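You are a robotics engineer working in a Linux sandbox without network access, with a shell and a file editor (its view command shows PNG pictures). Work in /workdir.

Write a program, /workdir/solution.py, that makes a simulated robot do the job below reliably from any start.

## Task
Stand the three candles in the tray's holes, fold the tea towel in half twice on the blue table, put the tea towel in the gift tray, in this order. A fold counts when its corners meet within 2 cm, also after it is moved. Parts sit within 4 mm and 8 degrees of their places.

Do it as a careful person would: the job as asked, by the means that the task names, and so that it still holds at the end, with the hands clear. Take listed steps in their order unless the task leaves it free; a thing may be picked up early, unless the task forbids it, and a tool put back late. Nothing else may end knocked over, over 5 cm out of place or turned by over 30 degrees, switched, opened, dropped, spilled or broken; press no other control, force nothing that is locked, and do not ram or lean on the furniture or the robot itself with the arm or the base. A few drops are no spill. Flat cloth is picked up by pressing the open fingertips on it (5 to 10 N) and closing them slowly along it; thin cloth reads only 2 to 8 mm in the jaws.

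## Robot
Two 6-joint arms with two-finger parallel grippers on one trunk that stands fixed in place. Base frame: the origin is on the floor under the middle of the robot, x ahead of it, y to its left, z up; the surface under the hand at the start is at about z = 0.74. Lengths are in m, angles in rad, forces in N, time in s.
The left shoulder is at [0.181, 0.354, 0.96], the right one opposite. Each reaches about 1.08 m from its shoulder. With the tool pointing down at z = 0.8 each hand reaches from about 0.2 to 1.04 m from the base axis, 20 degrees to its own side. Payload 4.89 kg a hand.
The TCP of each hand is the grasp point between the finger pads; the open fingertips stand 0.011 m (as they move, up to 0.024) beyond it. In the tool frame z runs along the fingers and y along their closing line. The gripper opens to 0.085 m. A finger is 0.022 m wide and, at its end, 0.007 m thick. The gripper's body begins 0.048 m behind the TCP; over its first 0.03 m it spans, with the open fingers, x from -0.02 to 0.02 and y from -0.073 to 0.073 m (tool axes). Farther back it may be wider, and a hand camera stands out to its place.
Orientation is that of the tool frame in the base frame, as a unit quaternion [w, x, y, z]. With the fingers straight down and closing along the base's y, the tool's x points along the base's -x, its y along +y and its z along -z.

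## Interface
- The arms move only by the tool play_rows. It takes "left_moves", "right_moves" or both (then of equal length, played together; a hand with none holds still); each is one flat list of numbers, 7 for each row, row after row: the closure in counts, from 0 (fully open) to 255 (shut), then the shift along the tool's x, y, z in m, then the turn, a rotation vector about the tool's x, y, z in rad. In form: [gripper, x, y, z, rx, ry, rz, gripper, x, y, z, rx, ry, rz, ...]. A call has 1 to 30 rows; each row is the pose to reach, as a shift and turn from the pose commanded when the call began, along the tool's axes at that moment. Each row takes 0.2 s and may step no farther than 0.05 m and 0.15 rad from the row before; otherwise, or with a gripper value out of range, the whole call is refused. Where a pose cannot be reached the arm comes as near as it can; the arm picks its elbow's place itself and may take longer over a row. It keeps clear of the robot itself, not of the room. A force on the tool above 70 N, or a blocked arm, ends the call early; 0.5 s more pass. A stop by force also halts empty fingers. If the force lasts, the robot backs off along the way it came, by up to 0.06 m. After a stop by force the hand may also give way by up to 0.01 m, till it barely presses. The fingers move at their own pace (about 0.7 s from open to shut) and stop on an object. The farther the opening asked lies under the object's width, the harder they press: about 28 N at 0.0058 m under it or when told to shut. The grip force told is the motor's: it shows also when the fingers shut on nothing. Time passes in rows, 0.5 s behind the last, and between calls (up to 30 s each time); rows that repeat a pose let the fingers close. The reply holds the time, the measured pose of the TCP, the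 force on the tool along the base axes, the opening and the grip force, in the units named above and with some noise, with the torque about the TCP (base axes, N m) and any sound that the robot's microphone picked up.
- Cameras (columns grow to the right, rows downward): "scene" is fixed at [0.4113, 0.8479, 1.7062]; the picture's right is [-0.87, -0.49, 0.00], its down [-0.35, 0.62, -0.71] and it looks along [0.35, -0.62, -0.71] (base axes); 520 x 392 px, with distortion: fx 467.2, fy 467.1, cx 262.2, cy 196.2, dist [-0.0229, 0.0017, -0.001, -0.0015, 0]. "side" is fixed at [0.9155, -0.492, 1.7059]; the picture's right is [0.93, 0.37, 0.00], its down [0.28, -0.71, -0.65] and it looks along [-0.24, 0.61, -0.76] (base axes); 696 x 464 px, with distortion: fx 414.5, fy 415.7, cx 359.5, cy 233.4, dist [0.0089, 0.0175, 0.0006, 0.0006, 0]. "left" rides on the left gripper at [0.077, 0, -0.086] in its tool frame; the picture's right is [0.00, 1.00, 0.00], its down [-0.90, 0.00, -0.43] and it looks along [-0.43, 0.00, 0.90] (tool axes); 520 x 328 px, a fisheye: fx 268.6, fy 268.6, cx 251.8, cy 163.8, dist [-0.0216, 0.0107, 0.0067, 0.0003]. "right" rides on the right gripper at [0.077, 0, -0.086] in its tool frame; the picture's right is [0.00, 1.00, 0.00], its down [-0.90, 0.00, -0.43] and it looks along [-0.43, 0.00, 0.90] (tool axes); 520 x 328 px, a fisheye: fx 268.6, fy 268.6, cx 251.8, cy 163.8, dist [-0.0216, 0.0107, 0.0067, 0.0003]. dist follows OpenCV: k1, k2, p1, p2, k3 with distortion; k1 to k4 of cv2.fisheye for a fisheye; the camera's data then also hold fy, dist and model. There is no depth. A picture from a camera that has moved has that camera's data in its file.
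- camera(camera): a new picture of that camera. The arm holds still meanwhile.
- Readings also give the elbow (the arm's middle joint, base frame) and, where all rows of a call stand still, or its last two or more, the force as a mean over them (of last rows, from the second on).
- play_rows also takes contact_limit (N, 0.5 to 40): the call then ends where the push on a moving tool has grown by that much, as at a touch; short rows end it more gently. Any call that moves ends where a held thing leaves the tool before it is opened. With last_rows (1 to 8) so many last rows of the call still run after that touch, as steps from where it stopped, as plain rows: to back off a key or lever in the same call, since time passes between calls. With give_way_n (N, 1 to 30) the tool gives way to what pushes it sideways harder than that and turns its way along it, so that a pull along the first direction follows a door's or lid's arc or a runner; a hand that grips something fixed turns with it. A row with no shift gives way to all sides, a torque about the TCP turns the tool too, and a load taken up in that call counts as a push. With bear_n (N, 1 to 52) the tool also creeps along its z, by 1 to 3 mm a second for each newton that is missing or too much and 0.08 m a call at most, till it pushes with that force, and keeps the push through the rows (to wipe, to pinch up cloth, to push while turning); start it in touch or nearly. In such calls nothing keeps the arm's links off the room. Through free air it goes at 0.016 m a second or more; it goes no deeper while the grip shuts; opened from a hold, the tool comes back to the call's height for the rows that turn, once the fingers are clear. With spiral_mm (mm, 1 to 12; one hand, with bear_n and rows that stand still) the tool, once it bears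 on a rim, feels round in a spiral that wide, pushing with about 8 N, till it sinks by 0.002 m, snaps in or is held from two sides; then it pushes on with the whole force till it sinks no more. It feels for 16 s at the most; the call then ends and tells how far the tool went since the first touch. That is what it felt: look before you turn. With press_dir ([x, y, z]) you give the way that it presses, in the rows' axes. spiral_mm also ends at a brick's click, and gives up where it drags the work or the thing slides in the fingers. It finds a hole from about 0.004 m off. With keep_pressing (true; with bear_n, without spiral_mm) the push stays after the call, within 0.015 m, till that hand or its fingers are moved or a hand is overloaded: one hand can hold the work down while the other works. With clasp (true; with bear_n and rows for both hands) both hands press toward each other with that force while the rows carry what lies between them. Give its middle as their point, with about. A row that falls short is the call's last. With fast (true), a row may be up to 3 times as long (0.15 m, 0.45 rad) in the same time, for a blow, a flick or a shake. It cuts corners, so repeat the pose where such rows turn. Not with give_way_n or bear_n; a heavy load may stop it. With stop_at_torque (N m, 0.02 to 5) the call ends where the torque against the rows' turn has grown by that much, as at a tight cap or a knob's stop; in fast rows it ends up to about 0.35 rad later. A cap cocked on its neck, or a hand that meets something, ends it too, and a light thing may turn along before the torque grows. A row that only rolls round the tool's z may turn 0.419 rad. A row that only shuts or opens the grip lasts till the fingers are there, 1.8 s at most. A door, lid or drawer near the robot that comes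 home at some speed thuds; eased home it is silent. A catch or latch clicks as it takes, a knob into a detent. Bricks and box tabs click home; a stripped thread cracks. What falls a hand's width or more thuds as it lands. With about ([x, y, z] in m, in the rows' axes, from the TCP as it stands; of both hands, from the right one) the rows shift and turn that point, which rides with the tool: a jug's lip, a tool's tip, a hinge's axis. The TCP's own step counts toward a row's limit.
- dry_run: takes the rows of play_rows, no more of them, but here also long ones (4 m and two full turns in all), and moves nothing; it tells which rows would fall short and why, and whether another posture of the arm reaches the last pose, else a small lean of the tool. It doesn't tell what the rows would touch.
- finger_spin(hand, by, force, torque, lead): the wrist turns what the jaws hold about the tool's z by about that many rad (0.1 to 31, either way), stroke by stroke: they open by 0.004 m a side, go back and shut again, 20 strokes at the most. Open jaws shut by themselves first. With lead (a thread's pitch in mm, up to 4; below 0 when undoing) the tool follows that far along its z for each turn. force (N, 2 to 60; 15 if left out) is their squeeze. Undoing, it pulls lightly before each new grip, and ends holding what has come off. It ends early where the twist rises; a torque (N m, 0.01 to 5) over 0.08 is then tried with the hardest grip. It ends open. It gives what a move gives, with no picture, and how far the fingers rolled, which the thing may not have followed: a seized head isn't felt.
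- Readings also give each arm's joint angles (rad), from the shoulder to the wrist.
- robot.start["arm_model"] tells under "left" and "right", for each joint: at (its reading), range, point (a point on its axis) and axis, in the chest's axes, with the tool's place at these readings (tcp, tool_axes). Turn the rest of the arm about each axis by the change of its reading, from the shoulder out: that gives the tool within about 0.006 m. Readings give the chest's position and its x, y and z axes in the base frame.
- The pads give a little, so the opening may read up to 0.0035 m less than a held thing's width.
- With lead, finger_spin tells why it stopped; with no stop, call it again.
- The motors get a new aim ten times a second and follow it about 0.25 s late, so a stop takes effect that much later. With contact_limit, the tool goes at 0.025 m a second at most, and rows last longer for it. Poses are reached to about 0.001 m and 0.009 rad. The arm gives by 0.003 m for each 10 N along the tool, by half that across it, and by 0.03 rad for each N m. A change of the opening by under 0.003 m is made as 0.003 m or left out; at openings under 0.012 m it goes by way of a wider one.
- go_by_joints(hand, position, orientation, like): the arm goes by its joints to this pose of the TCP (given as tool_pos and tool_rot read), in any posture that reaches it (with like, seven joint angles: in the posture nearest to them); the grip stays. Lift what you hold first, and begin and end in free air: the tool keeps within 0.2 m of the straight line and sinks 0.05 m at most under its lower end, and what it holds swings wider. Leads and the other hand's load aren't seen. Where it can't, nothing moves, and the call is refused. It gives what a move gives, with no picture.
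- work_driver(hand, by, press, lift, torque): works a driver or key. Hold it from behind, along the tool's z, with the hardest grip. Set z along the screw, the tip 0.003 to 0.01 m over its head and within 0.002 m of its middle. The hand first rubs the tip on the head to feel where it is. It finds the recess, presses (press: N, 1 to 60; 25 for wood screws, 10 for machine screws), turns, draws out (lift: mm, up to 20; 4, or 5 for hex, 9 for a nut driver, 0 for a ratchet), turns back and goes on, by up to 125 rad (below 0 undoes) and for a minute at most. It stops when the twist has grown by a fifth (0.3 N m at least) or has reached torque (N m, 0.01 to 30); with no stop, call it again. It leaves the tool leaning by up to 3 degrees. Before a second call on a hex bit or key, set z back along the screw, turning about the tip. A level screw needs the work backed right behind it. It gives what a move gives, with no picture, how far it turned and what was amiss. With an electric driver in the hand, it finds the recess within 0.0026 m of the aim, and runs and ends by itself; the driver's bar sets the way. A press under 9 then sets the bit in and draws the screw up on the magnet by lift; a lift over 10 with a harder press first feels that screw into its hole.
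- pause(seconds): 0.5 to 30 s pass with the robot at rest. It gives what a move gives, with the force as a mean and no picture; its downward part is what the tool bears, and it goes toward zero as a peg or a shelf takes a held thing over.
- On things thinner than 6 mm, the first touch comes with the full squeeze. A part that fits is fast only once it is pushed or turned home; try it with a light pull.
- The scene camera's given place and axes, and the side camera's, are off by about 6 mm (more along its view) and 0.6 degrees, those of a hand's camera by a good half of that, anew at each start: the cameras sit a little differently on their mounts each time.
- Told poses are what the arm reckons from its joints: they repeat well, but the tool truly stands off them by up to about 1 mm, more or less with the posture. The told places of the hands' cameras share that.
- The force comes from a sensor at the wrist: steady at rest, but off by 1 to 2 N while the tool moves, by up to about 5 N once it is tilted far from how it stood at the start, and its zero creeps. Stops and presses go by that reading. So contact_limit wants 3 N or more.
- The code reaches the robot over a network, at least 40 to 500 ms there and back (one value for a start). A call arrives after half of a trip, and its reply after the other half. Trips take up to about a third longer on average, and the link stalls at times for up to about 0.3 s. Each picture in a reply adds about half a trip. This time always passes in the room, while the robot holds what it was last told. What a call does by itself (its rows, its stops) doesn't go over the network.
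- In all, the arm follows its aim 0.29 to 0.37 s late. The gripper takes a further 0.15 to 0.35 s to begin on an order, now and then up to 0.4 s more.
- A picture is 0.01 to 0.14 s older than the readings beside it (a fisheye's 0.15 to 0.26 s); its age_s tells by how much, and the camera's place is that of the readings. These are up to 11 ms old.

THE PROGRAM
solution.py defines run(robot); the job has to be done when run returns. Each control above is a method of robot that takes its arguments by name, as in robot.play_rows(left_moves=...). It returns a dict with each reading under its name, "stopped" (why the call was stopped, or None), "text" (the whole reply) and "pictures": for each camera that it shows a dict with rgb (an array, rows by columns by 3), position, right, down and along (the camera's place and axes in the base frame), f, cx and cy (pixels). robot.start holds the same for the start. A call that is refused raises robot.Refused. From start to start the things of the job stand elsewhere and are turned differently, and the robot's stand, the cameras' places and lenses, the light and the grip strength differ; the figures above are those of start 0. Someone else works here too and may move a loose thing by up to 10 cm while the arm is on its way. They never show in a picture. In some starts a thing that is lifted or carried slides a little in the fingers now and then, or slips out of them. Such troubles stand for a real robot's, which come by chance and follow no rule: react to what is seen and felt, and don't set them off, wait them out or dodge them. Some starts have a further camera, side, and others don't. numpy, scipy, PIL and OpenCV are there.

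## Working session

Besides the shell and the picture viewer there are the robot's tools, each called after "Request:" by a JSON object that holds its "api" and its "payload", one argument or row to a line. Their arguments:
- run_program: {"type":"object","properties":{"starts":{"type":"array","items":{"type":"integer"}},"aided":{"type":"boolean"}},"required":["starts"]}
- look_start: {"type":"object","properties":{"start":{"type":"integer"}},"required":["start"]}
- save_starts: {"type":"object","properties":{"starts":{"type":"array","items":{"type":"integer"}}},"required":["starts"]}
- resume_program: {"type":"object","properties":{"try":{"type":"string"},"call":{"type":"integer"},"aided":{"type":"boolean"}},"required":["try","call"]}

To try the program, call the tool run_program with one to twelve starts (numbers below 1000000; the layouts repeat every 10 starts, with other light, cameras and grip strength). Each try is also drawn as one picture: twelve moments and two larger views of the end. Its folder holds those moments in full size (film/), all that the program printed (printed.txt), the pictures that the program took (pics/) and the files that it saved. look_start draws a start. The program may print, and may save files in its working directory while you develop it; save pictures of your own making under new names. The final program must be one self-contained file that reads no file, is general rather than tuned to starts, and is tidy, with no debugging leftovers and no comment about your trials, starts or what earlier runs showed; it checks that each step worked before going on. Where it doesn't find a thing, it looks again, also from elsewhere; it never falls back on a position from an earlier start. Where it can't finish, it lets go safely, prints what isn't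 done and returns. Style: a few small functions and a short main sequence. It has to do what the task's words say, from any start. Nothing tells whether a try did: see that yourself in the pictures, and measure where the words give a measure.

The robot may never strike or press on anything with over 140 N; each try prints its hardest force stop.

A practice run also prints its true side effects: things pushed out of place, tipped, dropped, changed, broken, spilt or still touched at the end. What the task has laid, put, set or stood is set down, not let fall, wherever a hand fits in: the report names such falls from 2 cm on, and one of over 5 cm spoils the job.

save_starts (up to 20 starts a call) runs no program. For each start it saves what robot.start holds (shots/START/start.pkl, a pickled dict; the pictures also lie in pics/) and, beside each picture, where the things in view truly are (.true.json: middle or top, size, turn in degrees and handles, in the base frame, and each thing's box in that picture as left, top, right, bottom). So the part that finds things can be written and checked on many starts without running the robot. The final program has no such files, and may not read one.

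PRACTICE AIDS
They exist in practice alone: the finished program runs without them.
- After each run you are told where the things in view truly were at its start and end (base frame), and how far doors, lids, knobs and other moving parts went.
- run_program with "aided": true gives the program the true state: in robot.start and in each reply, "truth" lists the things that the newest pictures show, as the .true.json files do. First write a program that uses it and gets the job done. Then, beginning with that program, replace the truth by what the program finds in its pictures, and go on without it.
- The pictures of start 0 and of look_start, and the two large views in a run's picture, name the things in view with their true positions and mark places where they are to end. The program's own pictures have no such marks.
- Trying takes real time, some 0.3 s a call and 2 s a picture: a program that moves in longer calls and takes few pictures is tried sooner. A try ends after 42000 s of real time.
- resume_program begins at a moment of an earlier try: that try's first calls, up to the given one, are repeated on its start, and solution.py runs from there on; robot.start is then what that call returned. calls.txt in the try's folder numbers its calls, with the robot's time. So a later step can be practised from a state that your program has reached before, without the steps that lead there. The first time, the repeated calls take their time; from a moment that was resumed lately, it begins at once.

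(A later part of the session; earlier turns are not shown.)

```bash
cd /workdir; cat src/towel.py; cat exp.py; cat devhead.py
```

```text
FINGER = 0.0245  # the shut fingertips beyond the grasp point
CLOTH_Z = TABLE_Z + 0.001
DIAGONAL = np.hypot(TOWEL_LENGTH, TOWEL_WIDTH)
RUN_UP = 0.1  # how much farther than its length the cloth is drawn while it is laid


def tip_pose(xy, height, yaw, tilt=0.0, roll=0.0):
    """The pose that has the lowest edge of the shut fingertips this high above the cloth on the table."""
    pose = pose_at((*xy, CLOTH_Z + height + 0.011 * abs(np.sin(tilt)) + 0.008 * abs(np.sin(roll))), yaw, tilt, roll)
    pose[:3] -= FINGER * axes(pose)[:, 2]
    return pose


def fingertips(pose):
    return (pose[:3] + FINGER * axes(pose)[:, 2])[:2]


def finger_retreat(opening):
    """How much shorter the fingers are at this opening than when shut."""
    return 1.6 * opening ** 2


def reach_tip(hand, xy, height, yaw, tilt=None, roll=None, least=0.0):
    """The pose with the fingertips at this point. What isn't given of tilt and roll is as small as the reach allows."""
    free = np.array([tilt is None, roll is None])
    helpful = unit(free * towards(bearing(hand, xy) - yaw + 1e-9)) * np.sign(distance_to(hand, xy) - 0.5)
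    poses = (tip_pose(xy, height, yaw, *np.where(free, lean * helpful, (tilt or 0, roll or 0)))
             for lean in least + np.arange(0, 0.6 + min(7 * height, 0.7), 0.05))
    return within_reach(hand, max(poses, key=lambda pose: min(spare_reach(hand, pose), 0.01)))


def reach_margin(hand, xy, height=0.0):
    """Roughly how much farther out or in the fingertips could go at this height above the table."""
    distance = distance_to(hand, xy)
    return np.minimum(np.interp(height, [0, 0.1, 0.35, 0.62], [1.04, 1.09, 1.09, 1.0]) - distance, distance - 0.3)


def free_margin(scene, xy):
    """How far these points are from the tray's side of the table and from the things at the back."""
    beside = scene.tray.uv(xy)[..., 0] * np.sign(scene.tray.uv(scene.table.origin)[0]) - 0.158
    return np.minimum(beside, scene.fixtures.query(xy, distance_upper_bound=0.08)[0] - 0.03)


def edge_margin(scene, xy):
    u, v = np.moveaxis(scene.table.uv(xy), -1, 0)
    return np.minimum(scene.table.length / 2 - np.abs(u), np.minimum(v, scene.table.depth - v)) - 0.012


class Lane(Frame):
    """Where hanging cloth is laid down: it will cover v from -length to 0. holds: the u of each hand."""

    def __init__(self, origin, deep, length, holds, over_edge, score=0.0):
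        super().__init__(origin, deep)
        self.length, self.holds, self.over_edge, self.score = length, holds, over_edge, score

    def way(self, rest, sweep):
        """Place (v) and height of the fingertips. The lower edge is swept back by the table's edge or by its top."""
        start, length = -self.length - RUN_UP, self.length
        touch = (start, sweep) if self.over_edge else (0.03 - length, length - 0.035)
        return [(start, length + 0.025), touch, (-0.06, 0.03), (0, rest)]


def find_lane(scene, length, width, holds, then=(), yaw=None, ahead=None, over_edge=0.3):
    """The best lane for cloth of this size. then: (hand, u, v) that is to be well within reach afterwards;
    yaw: the line along which it needs no turning of the cloth; ahead: the direction that it is to have, roughly;
    over_edge: the merit of drawing the cloth up over the table's near edge."""
    middles, turns = table_grid(scene.table, 0.02).reshape(-1, 2), scene.table.yaw + np.radians(np.arange(0, 360, 7.5))
    middles = middles[free_margin(scene, middles) > 0]
    origin, deep = np.repeat(middles, len(turns), axis=0), np.tile(towards(turns).T, (len(middles), 1))
    left, sides, start = deep[:, ::-1] * [-1, 1], np.linspace(-width / 2, width / 2, 4), -length - RUN_UP
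    laid = np.array([origin + u * left + v * deep for u in sides for v in np.linspace(-length, 0.02, 5)])
    hung = np.array([origin + u * left + start * deep for u in sides])
    room = np.min([*free_margin(scene, laid), *edge_margin(scene, laid), *(free_margin(scene, hung) + 0.03)], axis=0)
    beyond = scene.table.uv(hung)[..., 1].max(axis=0) < -0.045
    merit = 2 * np.minimum(room, 0.03) + np.where(beyond, over_edge, -0.3 * (edge_margin(scene, hung).min(axis=0) < 0))
    merit -= 0 if yaw is None else 0.03 * np.abs(left @ towards(yaw))
    merit -= 0 if ahead is None else np.maximum(0.6 - deep @ ahead, 0)
    scores = []
    for sign in (1, -1):
        ends = [{hand: origin + sign * u * left + v * deep for hand, u in holds.items()} for v in (start, 0)]
        reach = np.min([reach_margin(hand, places[hand], height) for places, height in zip(ends, (length, 0)) for hand in holds]
                       + [reach_margin(hand, origin + sign * u * left + v * deep) - 0.08 for hand, u, v in then], axis=0)
        apart = np.min([arm_gap(places) for places in ends], axis=0) - 0.2 if len(holds) == 2 else 1
        scores.append(merit + np.minimum(reach, 0.1) + 0.5 * np.minimum(apart, 0.1)
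                      + 20 * np.minimum(np.minimum(room, reach), np.minimum(apart, 0)))
        scene.dev = getattr(scene, "dev", [])[-1:] + [(room, reach, apart + 0 * room)]  # dev
    mirrored, best = np.unravel_index(np.argmax(scores), np.shape(scores))
    lane = Lane(origin[best], deep[best], length, {hand: -u if mirrored else u for hand, u in holds.items()}, beyond[best], np.max(scores))
    lane.info = f"{np.round(scene.table.uv(origin[best]), 2)} {np.degrees(wrap(heading(deep[best]) - scene.table.yaw)):.0f} room {room[best]:.3f} reach {scene.dev[mirrored][1][best]:.3f} apart {scene.dev[mirrored][2][best]:.2f} edge {lane.over_edge}"  # dev
    return lane


def press_on(arms, poses, opening):
    """Sets the open fingertips down on the cloth under these poses."""
    go(arms, {hand: raised(pose, pose[2] + 0.025) for hand, pose in poses.items()}, opening)
    for hand, pose in poses.items():
        arms.move({hand: [raised(pose, pose[2] - 0.016)]}, contact_limit=4)


def pinch(arms, poses, opening):
    """Presses the open fingertips on the cloth under these poses and shuts them along it."""
    press_on(arms, poses, opening)
    arms.move({hand: [raised(arms.aim[hand], arms.aim[hand][2] - 0.0015)] for hand in poses})
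    rise = max(finger_retreat(opening) - 0.006, 0)
    arms.play({hand: [(raised(arms.aim[hand], arms.aim[hand][2] + share * rise), (1 - share) * opening)
                      for share in (1 / 3, 2 / 3, 1)] for hand in poses})
    arms.log(f"pinched {opening}", *poses)  # dev


def lift(arms, places, height, yaws, tilt=None):
    """Raises the held cloth till it hangs, and takes each hand over its place."""
    ways = {}
    for hand, there in places.items():
        start = arms.aim[hand]
        here = fingertips(start)
        ways[hand] = [within_reach(hand, raised(start, start[2] + 0.03))] + [
            reach_tip(hand, here + share * (there - here), rise * height, start[3] + share * (yaws[hand] - start[3]), tilt)
            for share, rise in ((0.1, 0.5), (0.4, 1), (0.7, 1), (1, 1))]
    arms.move(ways, cloth=True)
    arms.log("lifted", *places)  # dev


def hand_gap(arms):
    return fingertips(arms.pose("left")) - fingertips(arms.pose("right"))


def stretch(arms, most):
    """Moves the hands apart till the cloth between them is taut. Returns their distance then, or None."""
    shift = np.r_[unit(hand_gap(arms)) * (most - np.linalg.norm(hand_gap(arms))) / 2, 0, 0, 0, 0]
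    ends = {hand: [within_reach(hand, arms.aim[hand] + SIDE[hand] * shift)] for hand in HANDS}
    taut = arms.move(ends, cloth=True, contact_limit=3)
    arms.log(f"taut {np.linalg.norm(hand_gap(arms)):.3f} {bool(taut)}", *HANDS)  # dev
    return np.linalg.norm(hand_gap(arms)) if taut else None


def lay(arms, lane, way, yaws, tilt=None, speed=0.2):
    """Lays the hanging cloth down, drawing it along so that its lower edge trails."""
    arms.move({hand: [reach_tip(hand, lane.at(u, v), height, yaws[hand], tilt) for v, height in way]
               for hand, u in lane.holds.items()}, speed, cloth=True)
    arms.log("laid", *lane.holds)  # dev


def release(arms, strokes, opening=0.04):
    """Opens the fingers and draws each hand off by its stroke, which lays the pinched fold flat."""
    arms.grip(dict.fromkeys(strokes, opening))
    arms.move({hand: [within_reach(hand, arms.aim[hand] + np.r_[stroke, rise, 0, 0, 0]) for rise in (0.002, 0.06)]
               for hand, stroke in strokes.items()}, speed=0.12)


def see_towel(arms, scene, attempt=0):
    """The cloth as both hands see it from above the free part of the table."""
    middle = scene.table.at(0.15, 0.2)
    return Cloth(scene, survey(arms, middle, (scene.table.yaw + heading(middle)) / 2, attempt, 0.56))


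def see_closer(arms, scene, cloth, places):
    """The same cloth, with each hand's place seen from near by."""
    targets = {hand: at_height(xy, TABLE_Z) for hand, xy in places.items()}
    return Cloth(scene, cloth.views + look_at(arms, targets, 0.36, slant=0.15, offset=0.2))


CORNER_INSET, CORNER_OPENING = 0.04, 0.06


def grip_point(corner):
    return corner.place + CORNER_INSET * corner.inward


def pinchable(scene, hand, corner):
    xy = grip_point(corner)
    return (reach_margin(hand, xy) > -0.03 and edge_margin(scene, xy) > 0.015 and scene.fixtures.query(xy)[0] > 0.01
            and (on_tray_floor(scene.tray, xy, 0.06) or not in_tray(scene.tray, xy, 0.04)))


def corner_grip(hand, corner):
    """The pose that pinches this corner along its middle line, the cloth on the side of the other hand."""
    xy = grip_point(corner)
    turn = np.clip(wrap(heading(corner.inward) + SIDE[hand] * np.pi / 2 - bearing(hand, xy)), -2.6, 2.6)
    for share in (1, 0.75, 0.5, 0.25, 0):
        askew = wrap(turn, np.pi) * (1 - share)
        pose = reach_tip(hand, xy, 0, bearing(hand, xy) + np.clip(turn - askew, -2.6, 2.6), roll=0)
        if np.linalg.norm(fingertips(pose) - xy) < 0.001:
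            return pose
    return reach_tip(hand, xy, 0, bearing(hand, xy), roll=0)


def crease_grip(hand, xy, crease):
    """The pose that pinches up a fold along this direction."""
    return reach_tip(hand, xy, 0, near_bearing(hand, xy, heading(crease), np.pi), roll=0)


def turned(yaw, crease):
    """The yaw nearest to this one that has the held fold along the direction crease."""
    return yaw + wrap(heading(crease) - yaw, np.pi)


def hem_grips(corners):
    """By hand, poses that pinch the flat corners across their long edge: that takes no pleat along with them."""
    places = {hand: corner.place + 0.016 * corner.long + 0.042 * corner.short for hand, corner in corners.items() if corner.flat}
    poses = {hand: crease_grip(hand, xy, corners[hand].long) for hand, xy in places.items()}
    return {hand: pose for hand, pose in poses.items() if np.linalg.norm(fingertips(pose) - places[hand]) < 0.003}


def share_out(scene, pairs):
    """The first of these pairs of handles that the two hands can pinch together, by hands; or None."""
    for pair in pairs:
        for grips in (dict(zip(HANDS, pair)), dict(zip(HANDS, pair[::-1]))):
            if (all(pinchable(scene, hand, corner) for hand, corner in grips.items())
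                    and arm_gap({hand: grip_point(corner) for hand, corner in grips.items()}) > 0.2):
                return grips
    return None


def far_pairs(handles):
    """Pairs of handles that lie far apart, the likeliest to be corners first."""
    def length(pair):
        return np.linalg.norm(pair[0].place - pair[1].place)

    pairs = [pair for pair in itertools.combinations(handles, 2) if length(pair) > 0.38]
    return sorted(pairs, key=lambda pair: -pair[0].likeness - pair[1].likeness - 3 * min(length(pair), 0.52))


def single_grip(scene, cloth, afresh):
    """The likeliest corner that a hand can pinch, or else a place on the cloth's outline or inside it; by hand.
    afresh: a place well inside comes first, where the fingers take only the top layer."""
    def blunt(place, likeness):
        return blunt_corner(place, unit(cloth.points.mean(axis=0) - place + 1e-9), likeness)

    depth = ndimage.distance_transform_edt(cloth.mask) * cloth.STEP
    inner = [blunt(place, 0) for place in cloth.rim[::20]] + [
        blunt(place, 1 + min(cloth.at(depth, place[None])[0], 0.05) if afresh else -0.1) for place in cloth.points[::100]]
    choices = [(hand, handle) for handle in cloth.handles() + inner for hand in HANDS if pinchable(scene, hand, handle)]
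    handy = max(HANDS, key=lambda hand: trail_lane(scene, hand).score)
    return dict(sorted(choices, key=lambda choice: choice[1].likeness + 0.5 * (choice[0] == handy))[-1:])


def trail_lane(scene, hand):
    return find_lane(scene, DIAGONAL - 0.04, 0.16, {hand: 0}, [(OTHER[hand], 0, -0.55)],
                     ahead=np.array([0, SIDE[hand]]), over_edge=-0.3)


def trail(arms, scene, hand):
    """Lays the cloth that hangs from one hand out in a line. Returns where its held end is."""
    lane = trail_lane(scene, hand)
    arms.log(f"trail {hand} {lane.info}")  # dev
    yaws = {hand: near_bearing(hand, lane.origin, lane.yaw - SIDE[hand] * np.pi / 2)}
    lift(arms, {hand: lane.at(0, -lane.length - RUN_UP)}, lane.length + 0.025, yaws)
    lay(arms, lane, lane.way(0.002, lane.length / 2), yaws)
    release(arms, {hand: 0.035 * lane.deep})
    return [lane.origin]


def spread_lane(scene, length, gap):
    """The lane for cloth that hangs this far down from two points this far apart."""
    holds = {hand: SIDE[hand] * (gap - 0.008) / 2 for hand in HANDS}
    return find_lane(scene, length, max(gap + 0.03, min(gap + 0.09, 0.5)), holds,
                     [(hand, SIDE[hand] * min(gap, 0.45) / 2, -length) for hand in HANDS])


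def spread(arms, scene, length, hems):
    """Stretches the cloth between the hands and lays it down. Returns where its held ends are.
    hems: the hands that hold a fold along the edge; the others hold one across it."""
    def yaws():
        ahead = heading(-across(lane.left * np.sign(lane.holds["left"])))
        return {hand: turned(arms.aim[hand][3], lane.left) if hand in hems else ahead for hand in HANDS}

    lane, slack = spread_lane(scene, length, 0.44), np.linalg.norm(hand_gap(arms)) - 0.015
    lift(arms, {hand: lane.at(np.sign(u) * slack / 2, -0.22) for hand, u in lane.holds.items()}, 0.38, yaws())
    if gap := stretch(arms, DIAGONAL - 0.03):
        lane = spread_lane(scene, length, gap)
    arms.log(f"spread {lane.info}")  # dev
    lay(arms, lane, [(0.05 - length, length + 0.07), *lane.way(0.002, length / 2)], yaws())
    release(arms, {hand: 0.035 * unit(lane.deep + np.sign(u) * lane.left) for hand, u in lane.holds.items()})
    return [lane.at(u, 0) for u in lane.holds.values()]


def open_out(arms, scene, cloth, history):
    """One step towards a flat towel: by a long edge, else by the ends of a trail, else by one corner.
    history: for each step before, where the points were laid that it held; returns those of this step."""
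    def held_last(corner):
        return any(np.linalg.norm(corner.place - place) < 0.1 for place in history[-1])

    folded = cloth.share < 0.33 and len(cloth.points) * cloth.STEP ** 2 > 0.9 * np.prod(bounding_box(cloth.points)[2:])
    stalled = sum(len(held) == 2 for held in history[-5:]) == 5
    edges = [pair for pair in cloth.long_edges() if cloth.share > 0.45 and not stalled and not all(map(held_last, pair))]
    by_edge = share_out(scene, edges)
    by_ends = len(history[-1]) == 1 and share_out(scene, far_pairs(cloth.handles()))
    grips = by_edge or by_ends or single_grip(scene, cloth, len(history[-1]) == 1 or folded)
    if not grips:
        return []
    hems = hem_grips(by_edge or {})
    arms.log(f"chosen {'E' if by_edge else ''}" + " ".join(f"{h[0].upper() if h in hems else h[0]}{np.linalg.norm(cloth.true[:, :2] - k.place, axis=1).argmin()}:{k.likeness:.2f}/{1000 * np.linalg.norm(cloth.true[:, :2] - k.place, axis=1).min():.0f}" for h, k in grips.items()))  # dev
    pinch(arms, {hand: hems[hand] if hand in hems else corner_grip(hand, corner) for hand, corner in grips.items()}, CORNER_OPENING)
    return spread(arms, scene, 0.325 if by_edge else 0.3, hems) if len(grips) == 2 else trail(arms, scene, *grips)


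def inspect(arms, scene, frame, v, tag):
    arms.tag = tag
    cloth = see_packet(arms, scene, frame, v)
    if not arms.thing("tea towel"):
        side_look(arms, "x")
    report(arms, tag, frame)
    arms.log(f"MISFIT {1000 * packet_misfit(cloth):.0f} {getattr(cloth, 'dev', cloth.share)} middle {[np.round(1000 * frame.uv(x['middle'])) for x in arms.thing('tea towel')]}")
    return cloth


def chain(arms, scene, edge, first, second, anchor):
    tail = fold_lengthwise(arms, scene, edge, first, anchor)
    strip = tail and see_strip(arms, scene, tail)
    tail = strip and fold_across(arms, scene, strip, second, anchor)
    if not tail:
        return False
    cloth = inspect(arms, scene, tail, 0.11, "packet")
    if packet_misfit(cloth) < 0.06 and (hold := take_packet(arms, scene, near_edge(cloth, tail, PACKET_WIDTH), second, anchor)):
        lay_in_tray(arms, hold.on(scene.tray))
        inspect(arms, scene, scene.tray, -0.2, "tray")
        return True


def run(robot):
    global SKEW
    arms = Arms(robot)
    rng = np.random.default_rng(int(abs(robot.start["pictures"]["scene"]["position"][0]) * 1e4))
    scene = find_scene(arms)
    arms.log(f"CANDLES {place_candles(arms, scene)}")
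    first, (second, anchor), history, attempt = long_brink(scene), short_brink(scene), [[]], 0
    for n in range(30):
        with contextlib.suppress(Stuck):
            if arms.readings["clock"] > 480:
                return
            arms.tag = f"s{n}"
            cloth = see_towel(arms, scene, attempt)
            if not arms.thing("tea towel"):
                side_look(arms, "x")
            cloth.true = report(arms, f"s{n}")
            arms.log(f"share {cloth.share:.2f} corners {[round(float(k.likeness), 2) for k in cloth.corners]} straight {[round(np.degrees(wrap(e.yaw - first.yaw))) for e in cloth.straight_edges()]}")
            if edge := handy_edge(scene, cloth, first):
                SKEW = float(rng.choice([0.002, 0.007]))
                arms.log(f"!FOLD skew {SKEW} anchor {anchor}")
                if chain(arms, scene, edge, first, second, anchor):
                    return
                history = [[]]
            elif arms.readings["clock"] > 440:
                return
            else:
                history.append(open_out(arms, scene, cloth, history) if cloth.share > 0.05 else [])
                attempt += not history[-1]


def cloth_truth(arms):
    return np.array(arms.thing("tea towel")[0]["own_corners"])


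def report(arms, tag, frame=None):
    if not arms.thing("tea towel"):
        return None
    t = arms.thing("tea towel")[0]
    c = np.array(t["own_corners"])
    apart = np.linalg.norm(c[:, None] - c, axis=-1)
    if frame is not None:
        c[:, :2] = frame.uv(c); c[:, 2] -= CLOTH_Z
    arms.log(f"== {tag}: {np.round(c * 1000).astype(int).tolist()} open {t['lies_open']} top {t['top_z']} pairs {np.sort(np.round(1000 * apart[np.triu_indices(4, 1)]).astype(int)).tolist()}")
    return np.array(t["own_corners"])


def see(arms, scene, tag, frame=None):
    arms.tag = tag
    cloth = see_towel(arms, scene)
    if not arms.thing("tea towel"):
        side_look(arms, "x")
    cloth.true = report(arms, tag, frame)
    return cloth


def side_look(arms, tag, frame=None):
    arms.truth = arms.robot.camera(camera="scene").get("truth") or arms.truth
    arms.calls += 1
    report(arms, tag, frame)



def resumed(robot):
    robot.start = {**robot.pause(seconds=0.5), "pictures": {}}
    arms = Arms(robot)
    here = arms.pose("right")
    key = min(SCENES, key=lambda k: np.linalg.norm(np.array(SCENES[k]["right"]) - here[:3]) + abs(SCENES[k]["clock"] - arms.readings["clock"]))
    p = SCENES[key]
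    table = Frame(*p["table"][:2]); table.length, table.depth = p["table"][2:]
    scene = Scene(table, Frame(*p["tray"]))
    scene.fixtures = spatial.KDTree(np.array(p["back"] + [(9, 9)]))
    arms.rest = {hand: rest_pose(hand, bearing(hand, table.at(SIDE[hand] * table.length / 2, 0))) for hand in HANDS}
    back = np.array(p["back"])
    pickle.dump(dict(table=vars(scene.table), tray=vars(scene.tray), back=back), open("scene.pkl", "wb"))
    arms.log(f"resumed {key}")
    return arms, scene, p



def snap(arms, tag, frame=None, hand="right"):
    arms.tag = tag
    arms.look(hand)
    if not arms.thing("tea towel"):
        side_look(arms, tag, frame)
    else:
        report(arms, tag, frame)
```

```bash
cd /workdir; cat src/towelsee.py src/view.py src/scene.py
```

```text
TOWEL_LENGTH, TOWEL_WIDTH = 0.494, 0.354
STRIPES = (0.021, 0.038)  # from the short edges


class Corner:
    """A corner of the towel, with the directions in which its long and its short edge leave it."""

    def __init__(self, place, long, short, likeness, flat=True):
        self.place, self.long, self.short, self.likeness, self.flat = place, long, short, likeness, flat
        self.inward = unit(long + short)


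def blunt_corner(place, inward, likeness):
    return Corner(place, unit(inward + across(inward)), unit(inward - across(inward)), likeness, flat=False)


def colour_map(view, points):
    """How much warmer, redder and yellower than the bare table these points look."""
    colours = np.array([view.sample(view.excess(*pair), points) for pair in ("rb", "rg", "gb")])
    bare = colours[0] < -0.08
    return colours - (np.median(colours[:, bare], axis=1)[:, None, None] if bare.any() else 0)


class Cloth:
    """The towel as it shows from above, put together from the nearest of the views at each place."""

    STEP = 0.002

    def __init__(self, scene, views):
        self.table, self.views, self.grid = scene.table, views, table_grid(scene.table, self.STEP, 0.012)
        floor = on_tray_floor(scene.tray, self.grid)
        points = np.dstack([self.grid, np.where(floor, TRAY_FLOOR, TABLE_Z) + 0.003])
        nearness = np.array([view.sample(view.clear, points) / np.sum((points - view.position) ** 2, axis=-1)
                             for view in views])
        best = nearness.argmax(axis=0)
        self.rgb = np.choose(best[..., None], [view.sample(view.rgb, points) for view in views])  # dev
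        warmth, red, yellow = np.choose(best, [colour_map(view, points) for view in views])
        covered = (nearness.max(axis=0) > 0.5) & (np.maximum(warmth / 0.225, red / 0.2) > 0.55)
        wooden = np.abs(yellow - 0.28) < 0.12
        covered &= ~in_tray(scene.tray, self.grid, 0.025) | (floor & ~wooden)
        covered[covered] = scene.fixtures.query(self.grid[covered], distance_upper_bound=0.02)[0] > 0.01
        inside = ndimage.binary_fill_holes(largest(opened(covered, 1)))
        warmth, red = (image - np.median(image[inside | ~inside.any()]) for image in (warmth, red))
        self.mask, self.red = np.float32(inside), np.float32(np.clip(red / 0.14, 0, 1))
        self.printed = self.mask * ((warmth > 0.12) | (red > 0.09))
        self.points, self.rim = self.grid[inside], self.grid[inside & ~ndimage.binary_erosion(inside)]
        self.share = len(self.points) * self.STEP ** 2 / (TOWEL_LENGTH * TOWEL_WIDTH)
        self.corners = self.find_corners() if len(self.points) else []

    def at(self, image, xy):
        """The values of one of this map's images at these places."""
        u, v = np.moveaxis(self.table.uv(xy) - self.table.uv(self.grid[0, 0]), -1, 0) / self.STEP
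        return ndimage.map_coordinates(image, [v, u], order=1)

    def extent(self, start, direction):
        """How far the cloth goes on from start in this direction."""
        lines = Frame(start, direction).grid((-0.015, 0.016), (0.0005, 0.5), 0.001)
        return 0.001 * np.median(self.at(self.mask, lines).sum(axis=0))

    def corner_likeness(self, places, long, short):
        """From 0 to 1: how well the outline and the stripes fit corners that lie flat."""
        def mean(image, a, b):
            a, b = (np.ravel(values)[:, None, None] for values in np.meshgrid(a, b))
            return self.at(image, places + a * long + b * short).mean(axis=0)

        along, stripes = np.linspace(0.005, 0.055, 6), np.array(STRIPES)
        edges = [mean(self.mask, *inner) - mean(self.mask, *outer)
                 for inner, outer in (((0.004, along), (-0.004, along)), ((along, 0.004), (along, -0.004)))]
        gaps = np.array([0.01, stripes.mean(), 0.049])
        striped = np.max([mean(self.red, stripes + off, along) - mean(self.red, gaps + off, along)
                          for off in (-0.002, 0, 0.002)], axis=0)
        return (edges[0] + edges[1] + 2 * striped) / 4

    def find_corners(self):
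        """The corners that lie flat and free, clearest first."""
        tips = self.rim[self.at(cv2.blur(self.mask, (15, 15)), self.rim) < 0.42]
        inward = heading((self.at(self.mask, tips[:, None] + circle(0.025)) @ circle(1)).T)
        found = []
        for turn, side in itertools.product(np.radians(np.arange(-15, 16, 5)), (np.pi / 4, -np.pi / 4)):
            long, short = towards(inward + turn - side).T, towards(inward + turn + side).T
            places = tips - 0.001 * (long + short)
            found += [Corner(*fit) for fit in zip(places, long, short, self.corner_likeness(places, long, short)) if fit[3] > 0.7]
        corners = []
        for corner in sorted(found, key=lambda corner: -corner.likeness):
            if all(np.linalg.norm(corner.place - other.place) > 0.03 for other in corners):
                corners.append(corner)
        return corners

    def handles(self):
        """The corners; then the places where the outline juts out: the sharper and more striped, the likelier."""
        kernel = np.float32(disc(0.04 / self.STEP))
        cover = self.at(cv2.filter2D(self.mask, -1, kernel / kernel.sum()), self.rim)
        stripes = self.grid[self.mask * cv2.morphologyEx(self.red, cv2.MORPH_TOPHAT, disc(3)) > 0.4]
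        handles = list(self.corners)
        for share, place in sorted(zip(cover, self.rim), key=lambda entry: entry[0]):
            if share < 0.44 and all(np.linalg.norm(place - handle.place) > 0.045 for handle in handles):
                inward = unit(self.points[np.linalg.norm(self.points - place, axis=1) < 0.05].mean(axis=0) - place + 1e-9)
                striped = min(np.sum(np.linalg.norm(stripes - place, axis=1) < 0.05) / 40, 1)
                handles.append(blunt_corner(place, inward, 0.35 * min((0.5 - share) / 0.25, 1) + 0.25 * striped))
        return handles

    def overlaid(self, corner):
        """Higher where another layer lies across this corner's edges: its print shows in the long edge's
        plain margin, and it hides the stripes."""
        def cost(slant):
            def mean(image, insets, length):
                a, b = (values[..., None] for values in np.meshgrid(np.arange(0.05, length, 0.004), insets))
                return self.at(image, corner.place + a * corner.long + (b + slant * a) * corner.short).mean()

            outline = mean(self.mask, 0.004, 0.11) - mean(self.mask, -0.004, 0.11)
            return mean(self.printed, [0.004, 0.008, 0.012], 0.36) + 0.1 * (1 - outline)

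        a, b = (values[..., None] for values in np.meshgrid(np.arange(0.005, 0.07, 0.002), np.arange(0.05, 0.3, 0.004)))
        striped = self.at(self.red, corner.place + a * corner.long + b * corner.short).max(axis=1) > 0.5
        return min(map(cost, np.arange(-0.14, 0.15, 0.02))) - 0.15 * striped.mean()

    def far_end(self, corner, handles):
        """The handle at the other end of this corner's long edge, or None. Where the towel lies open but for that
        end, it is a place on the edge short of the tucked part, so that this can drop open."""
        end = corner.place + (TOWEL_LENGTH - 0.025) * corner.long
        other = min(handles, key=lambda handle: np.linalg.norm(handle.place - end))
        if np.linalg.norm(other.place - end) > 0.11:
            return None
        inside = corner.place + ((other.place - corner.place) @ corner.long - 0.05) * corner.long + 0.06 * corner.short
        inset = self.extent(inside, -corner.short)
        if other.flat or self.share < 0.62 or abs(inset - 0.06) > 0.03:
            return other
        return Corner(inside - inset * corner.short, -corner.long, corner.short, other.likeness)

    def long_edges(self):
        """Pairs of handles at the ends of a long edge, those that lie most freely first."""
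        handles = self.handles()
        pairs = [(corner, other) for corner in self.corners if (other := self.far_end(corner, handles))]
        return sorted(pairs, key=lambda pair: self.overlaid(pair[0]) - 0.1 * pair[1].likeness)

    def straight_edges(self):
        """Frames at the middles of the long edges that lie straight between two corners, v into the cloth."""
        edges = []
        for first, second in itertools.combinations(self.corners, 2):
            span = second.place - first.place
            if (abs(np.linalg.norm(span) - TOWEL_LENGTH) < 0.02 and first.short @ second.short > 0.9
                    and min(first.long @ unit(span), -second.long @ unit(span)) > 0.95):
                edges.append(Frame(first.place + span / 2, across(span) * np.sign(across(span) @ first.short)))
        return edges


class View:
    """A picture with its camera's geometry."""

    def __init__(self, picture, shift=(0, 0, 0)):
        self.rgb = np.asarray(picture["rgb"], np.float32)
        self.lens = picture
        self.axes = np.array([picture["right"], picture["down"], picture["along"]], float)
        self.position = np.array(picture["position"], float) + shift
        self.clear = np.ones(self.rgb.shape[:2], np.float32)

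    def hide_fingers(self, place, tool, width):
        """Marks the pixels that the hand's own fingers cover, and those outside the lens's circle."""
        pad, tip = width / 2, 0.026 - 1.8 * width ** 2
        finger = np.array([[x * half, y, z] for x in (-1, 1) for half, y, z in (
            (0.013, pad - 0.002, tip), (0.013, pad + 0.01, tip), (0.02, pad + 0.04, tip - 0.035),
            (0.02, pad - 0.002, -0.045), (0.02, pad + 0.06, -0.06))])
        for side in (1, -1):
            outline = cv2.convexHull(np.int32(self.pixels(place + finger * [1, side, 1] @ tool.T)))
            cv2.fillConvexPoly(self.clear, outline, 0)
        rows, columns = np.indices(self.clear.shape)
        self.clear[(np.hypot(columns - self.lens["cx"], rows - self.lens["cy"]) > 1.05 * self.lens["f"])
                   | (rows > 0.9 * len(rows))] = 0

    def pixels(self, points):
        """Where points of the base frame appear: (column, row)."""
        lens = self.lens
        x, y, z = np.moveaxis((np.asarray(points, float) - self.position) @ self.axes.T, -1, 0)
        off_axis = np.hypot(x, y) + 1e-12
        angle = np.arctan2(off_axis, z)
        k = list(lens.get("dist", [0] * 5))
        if lens.get("model") == "fisheye":
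            offset = angle * np.polyval([k[3], k[2], k[1], k[0], 1], angle ** 2)
        else:
            offset = np.tan(np.minimum(angle, 1.2))
            offset = offset * np.polyval([k[4], k[1], k[0], 1], offset ** 2)
        return np.stack([lens["cx"] - 0.5 + lens["f"] * offset * x / off_axis,
                         lens["cy"] - 0.5 + lens.get("fy", lens["f"]) * offset * y / off_axis], -1)

    def sample(self, image, points, outside=0):
        """The image's values at the places where these points appear."""
        spots = self.pixels(points).astype(np.float32)
        values = cv2.remap(image, spots.reshape(-1, spots.shape[-2], 2), None, cv2.INTER_LINEAR,
                           borderValue=(outside,) * 4)
        return values.reshape(spots.shape[:-1] + image.shape[2:])

    def excess(self, more, less):
        """By what share one colour channel exceeds another, at each pixel."""
        a, b = self.rgb[..., "rgb".index(more)], self.rgb[..., "rgb".index(less)]
        return (a - b) / (a + b + 8)

    def blue(self):
        """From 0 to 1: how much each pixel looks like the table top."""
        return np.clip(np.minimum(self.excess("b", "r") / 0.14, self.excess("g", "r") / 0.08), 0, 1)

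    def pink(self):
        """From 0 to 1: how much each pixel looks like the tray's insert or the towel's stripes."""
        return np.clip(np.minimum(self.excess("r", "g") / 0.3, self.excess("b", "g") / 0.08 + 0.3), 0, 1)

    def amber(self):
        """From 0 to 1: how much each pixel looks like the candles' glass."""
        return np.clip(np.minimum((self.excess("r", "g") - 0.15) / 0.06, (self.excess("g", "b") - 0.01) / 0.08), 0, 1)


def at_height(xy, z):
    xy = np.asarray(xy, float)
    return np.concatenate([xy, np.full(xy.shape[:-1] + (1,), z)], -1)


def best_shift(score, dimensions, span, steps=9):
    """The shift within +-span with the highest score (which takes many shifts at once), and that score."""
    grid = np.stack(np.meshgrid(*[np.linspace(-1, 1, steps)] * dimensions), -1).reshape(-1, dimensions)
    shift = np.zeros(dimensions)
    while span > 0.0002:
        scores = score(shift + span * grid)
        shift, span = shift + span * grid[scores.argmax()], span * 2.5 / (steps - 1)
    return shift, scores.max()


def mount_error(view, place, tool, width):
    """How far the hand's camera sits from its told place (tool axes), from the outline of the open fingers."""
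    def outline(grow):
        side, tip, pad = 0.011 + grow, 0.011 + grow, width / 2 - grow
        corners = np.array([[-side, pad, -0.012], [-side, pad, tip], [side, pad, tip],
                            [side, pad + 0.007 + 2 * grow, tip], [side, pad + 0.007 + 2 * grow, 0.002]])
        finger = np.vstack([np.linspace(a, b, 14)[2:-2] for a, b in zip(corners, corners[1:])])
        return place + np.vstack([finger, finger * [1, -1, 1]]) @ tool.T

    shade = np.log(cv2.GaussianBlur(view.rgb[..., 2], (0, 0), 0.8) + 40)

    def contrast(shifts):
        moved = (shifts @ tool.T)[:, None]
        step = view.sample(shade, outline(0.0006) - moved) - view.sample(shade, outline(-0.0006) - moved)
        return np.tanh(step / 0.4).mean(axis=1)

    return best_shift(contrast, 3, 0.01, 21)


def circle(radius, count=48):
    return radius * towards(np.linspace(0, 2 * np.pi, count, endpoint=False)).T


def fit_disc(view, around, guess, radius, z, span=0.012):
    """The middle of a level disc that shows as a gap in the image `around`, and how clear its rim is."""
    def contrast(shifts):
        middles = (guess + shifts)[:, None]
        outer, inner = (view.sample(around, at_height(middles + circle(radius + d), z)) for d in (0.002, -0.002))
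        return (outer - inner).mean(axis=1)

    shift, clarity = best_shift(contrast, 2, span, 13)
    return guess + shift, clarity


CANDLE_RADIUS, CANDLE_HEIGHT = 0.022, 0.071
TRAY_FLOOR, INSERT_TOP, TRAY_RIM = TABLE_Z + 0.005, TABLE_Z + 0.025, TABLE_Z + 0.04
HOLE_RADIUS, HOLE_PITCH = 0.023, 0.074


class Frame:
    """Plane coordinates: v runs along `deep`, and u to the left of it."""

    def __init__(self, origin, deep):
        self.origin, self.deep, self.left = np.array(origin, float), unit(deep), across(unit(deep))
        self.yaw = heading(deep)

    def at(self, u, v):
        return self.origin + np.multiply.outer(u, self.left) + np.multiply.outer(v, self.deep)

    def uv(self, xy):
        return (np.asarray(xy)[..., :2] - self.origin) @ np.array([self.left, self.deep]).T

    def grid(self, u_range, v_range, step):
        return self.at(*np.meshgrid(np.arange(*u_range, step), np.arange(*v_range, step)))


def disc(radius):
    """A round kernel with this radius in pixels."""
    size = 2 * int(round(radius)) + 1
    return cv2.getStructuringElement(cv2.MORPH_ELLIPSE, (size, size))


def opened(mask, radius):
    return cv2.morphologyEx(mask.astype(np.uint8), cv2.MORPH_OPEN, disc(radius)) > 0


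def closed(mask, radius):
    return cv2.morphologyEx(mask.astype(np.uint8), cv2.MORPH_CLOSE, disc(radius)) > 0


def largest(mask):
    labels, count = ndimage.label(mask)
    return labels == 1 + np.bincount(labels.ravel(), minlength=2)[1:].argmax()


def bounding_box(points):
    """Middle, direction of the long side, length and width of the smallest rectangle round these points."""
    corners = cv2.boxPoints(cv2.minAreaRect(np.float32(points))).astype(float)
    short, long = sorted((corners[1] - corners[0], corners[2] - corners[1]), key=np.linalg.norm)
    return corners.mean(axis=0), unit(long + 1e-9), np.linalg.norm(long), np.linalg.norm(short)


def table_points(views):
    """The places in the table's plane that show the blue top."""
    grid = Frame((0, 0), (1, 0)).grid((-1.6, 1.6), (-0.6, 1.6), 0.005)
    blue = np.max([view.sample(view.blue(), at_height(grid, TABLE_Z)) for view in views], axis=0)
    return grid[largest(opened(blue > 0.5, 3))]


def find_table(views):
    """A frame at the middle of the table's near edge, or None."""
    points = table_points(views)
    if len(points) < 8000:
        return None
    middle, lengthwise, length, depth = bounding_box(points)
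    deep = across(lengthwise) * np.sign(across(lengthwise) @ middle)
    table = Frame(middle - deep * depth / 2, deep)
    table.length, table.depth = length, depth
    return table


def table_grid(table, step, margin=0.0):
    return table.grid((-table.length / 2 + margin, table.length / 2 - margin), (margin, table.depth - margin), step)


def find_tray(view, table):
    """A frame at the middle hole of the insert, with the open part of the tray towards -v; or None."""
    grid = table_grid(table, 0.002)
    pink = opened(view.sample(view.pink(), at_height(grid, INSERT_TOP)) > 0.6, 2)
    insert = largest(closed(pink, 8)) & pink
    if insert.sum() < 1200:
        return None
    middle, row, length, width = bounding_box(grid[insert])
    if not (0.2 < length < 0.26 and 0.055 < width < 0.13):
        return None
    sides = [Frame(middle, sign * across(row)) for sign in (1, -1)]
    wood = view.excess("g", "b")
    return max(sides, key=lambda tray: view.sample(wood, at_height(tray.grid((-0.08, 0.08), (-0.12, -0.07), 0.01),
                                                                   TRAY_FLOOR)).mean())


def in_tray(tray, xy, margin=0.0):
    u, v = np.moveaxis(tray.uv(xy), -1, 0)
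    return (np.abs(u) < 0.118 + margin) & (v < 0.046 + margin) & (v > -0.334 - margin)


def on_tray_floor(tray, xy, margin=0.0):
    u, v = np.moveaxis(tray.uv(xy), -1, 0)
    return (np.abs(u) < 0.11 - margin) & (v < -0.046 - margin) & (v > margin - 0.328)


def tray_in_place(view, tray):
    """Whether the insert's front edge shows where it was, from end to end."""
    def pinkness(v, outside):
        return view.sample(view.pink(), at_height(tray.at(np.linspace(-0.102, 0.102, 30), v), INSERT_TOP), outside)

    view.dev = np.sort(pinkness(-0.031, 1))[1], np.sort(pinkness(-0.06, 0))[-2]  # dev
    return np.sum(pinkness(-0.031, 1) < 0.4) < 2 and np.sum(pinkness(-0.06, 0) > 0.6) < 2


def lid_surround(view):
    """An image that is low on the candles' gold lids and high on the table."""
    return -np.clip(view.excess("r", "b"), -0.15, 0.15) / 0.3


def is_lid(view, middle, z):
    """Whether an even gold disc shows here."""
    lid = at_height(middle + np.vstack([circle(0.006), circle(0.012), circle(0.017)]), z)
    red, yellow = (view.sample(view.excess(*pair), lid) for pair in ("rg", "gb"))
    return np.mean((np.abs(red - 0.07) < 0.095) & (yellow > 0) & (yellow < 0.42)) > 0.85 and np.mean(yellow > 0.07) > 0.3


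def find_candles(view, table, tray):
    """The candles that stand on the table, clearest first."""
    step, top = 0.002, TABLE_Z + CANDLE_HEIGHT
    grid = table.grid((-table.length / 2, table.length / 2), (-0.02, table.depth - 0.12), step)
    surround, blue = lid_surround(view), view.blue()
    radii = np.hypot(*np.mgrid[-14:15, -14:15]) * step
    inner, outer = (np.abs(radii - CANDLE_RADIUS - d) < 0.0015 for d in (-0.003, 0.003))
    rim = cv2.filter2D(view.sample(surround, at_height(grid, top)), -1, outer / outer.sum() - inner / inner.sum())
    peaks = (rim == ndimage.maximum_filter(rim, 31)) & (rim > 0.3) & ~in_tray(tray, grid, 0.01)
    candles = []
    for spot in grid[peaks][np.argsort(-rim[peaks])]:
        middle, _ = fit_disc(view, surround, spot, CANDLE_RADIUS - 0.001, top, 0.004)
        beside = view.sample(blue, at_height(middle + circle(0.031), top)) > 0.5
        if is_lid(view, middle, top) and (beside & np.roll(beside, len(beside) // 2)).mean() > 0.06:
            candles.append(middle)
    return candles


def find_fallen(view, table, tray):
    """The likeliest candle that lies on its side: how like one it is, its middle and the way to its foot; or None."""
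    grid = table_grid(table, 0.003, 0.012)
    amber, blue = view.amber() * view.clear, view.blue()
    glass = opened(view.sample(amber, at_height(grid, TABLE_Z + 1.6 * CANDLE_RADIUS)) > 0.5, 1)
    pale = np.clip(1 - np.abs(view.excess("r", "b")) / 0.2, 0, 1) * (1 - blue) * view.clear
    labels, count = ndimage.label(glass)
    fits = []
    for index in np.argsort(-np.bincount(labels.ravel())[1:])[:4] + 1:
        spot = grid[labels == index].mean(axis=0)
        z = (TRAY_FLOOR if in_tray(tray, spot) else TABLE_Z) + CANDLE_RADIUS

        def likeness(shifts):
            """shifts: x, y and a hundredth of the foot's direction."""
            foot = towards(100 * shifts[:, 2] + turn).T[:, None]
            middle = (spot + shifts[:, :2])[:, None] + offset * foot

            def band(image, lengthwise, sideways, lift):
                a, b = (np.ravel(values)[:, None] for values in np.meshgrid(lengthwise, sideways))
                points = at_height(middle + a * foot + b * foot[..., ::-1] * [-1, 1], z + lift)
                return view.sample(image, points).mean(axis=1)

            top, whole = ([-0.012, -0.004, 0.004, 0.012], 0.018), np.linspace(-0.028, 0.028, 6)
            return (band(amber, [0.019, 0.025, 0.031], *top) + band(pale, [-0.008, 0, 0.008], *top)
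                    + 0.5 * (band(amber, [-0.021], *top) - band(amber, [-0.032], *top))
                    + band(blue, whole, [-0.026, 0.026], 0) - band(blue, whole, [-0.018, 0.018], 0)
                    + 0.5 * (band(blue, [-0.04, 0.04], *top) - band(blue, [-0.032, 0.032], *top)))

        offset = -0.025
        for turn in np.arange(0, 2 * np.pi, 0.6):
            shift, score = best_shift(likeness, 3, 0.008, 7)
            foot = towards(100 * shift[2] + turn)
            fits.append((score, spot + shift[:2] + offset * foot, foot))
    return max(fits, key=lambda fit: fit[0], default=None)


def held_lid_height(view, pose):
    """How high the lid of the candle between the fingers is, from where its far rim shows."""
    heights = pose[2] + np.arange(-0.02, 0.03, 0.001)
    rim = pose[:2] + CANDLE_RADIUS * towards(pose[3])
    gold = view.sample(view.excess("g", "b"), np.column_stack([np.tile(rim, (len(heights), 1)), heights]))
    return heights[np.cumsum(np.sign(gold - 0.09)).argmax()]
```

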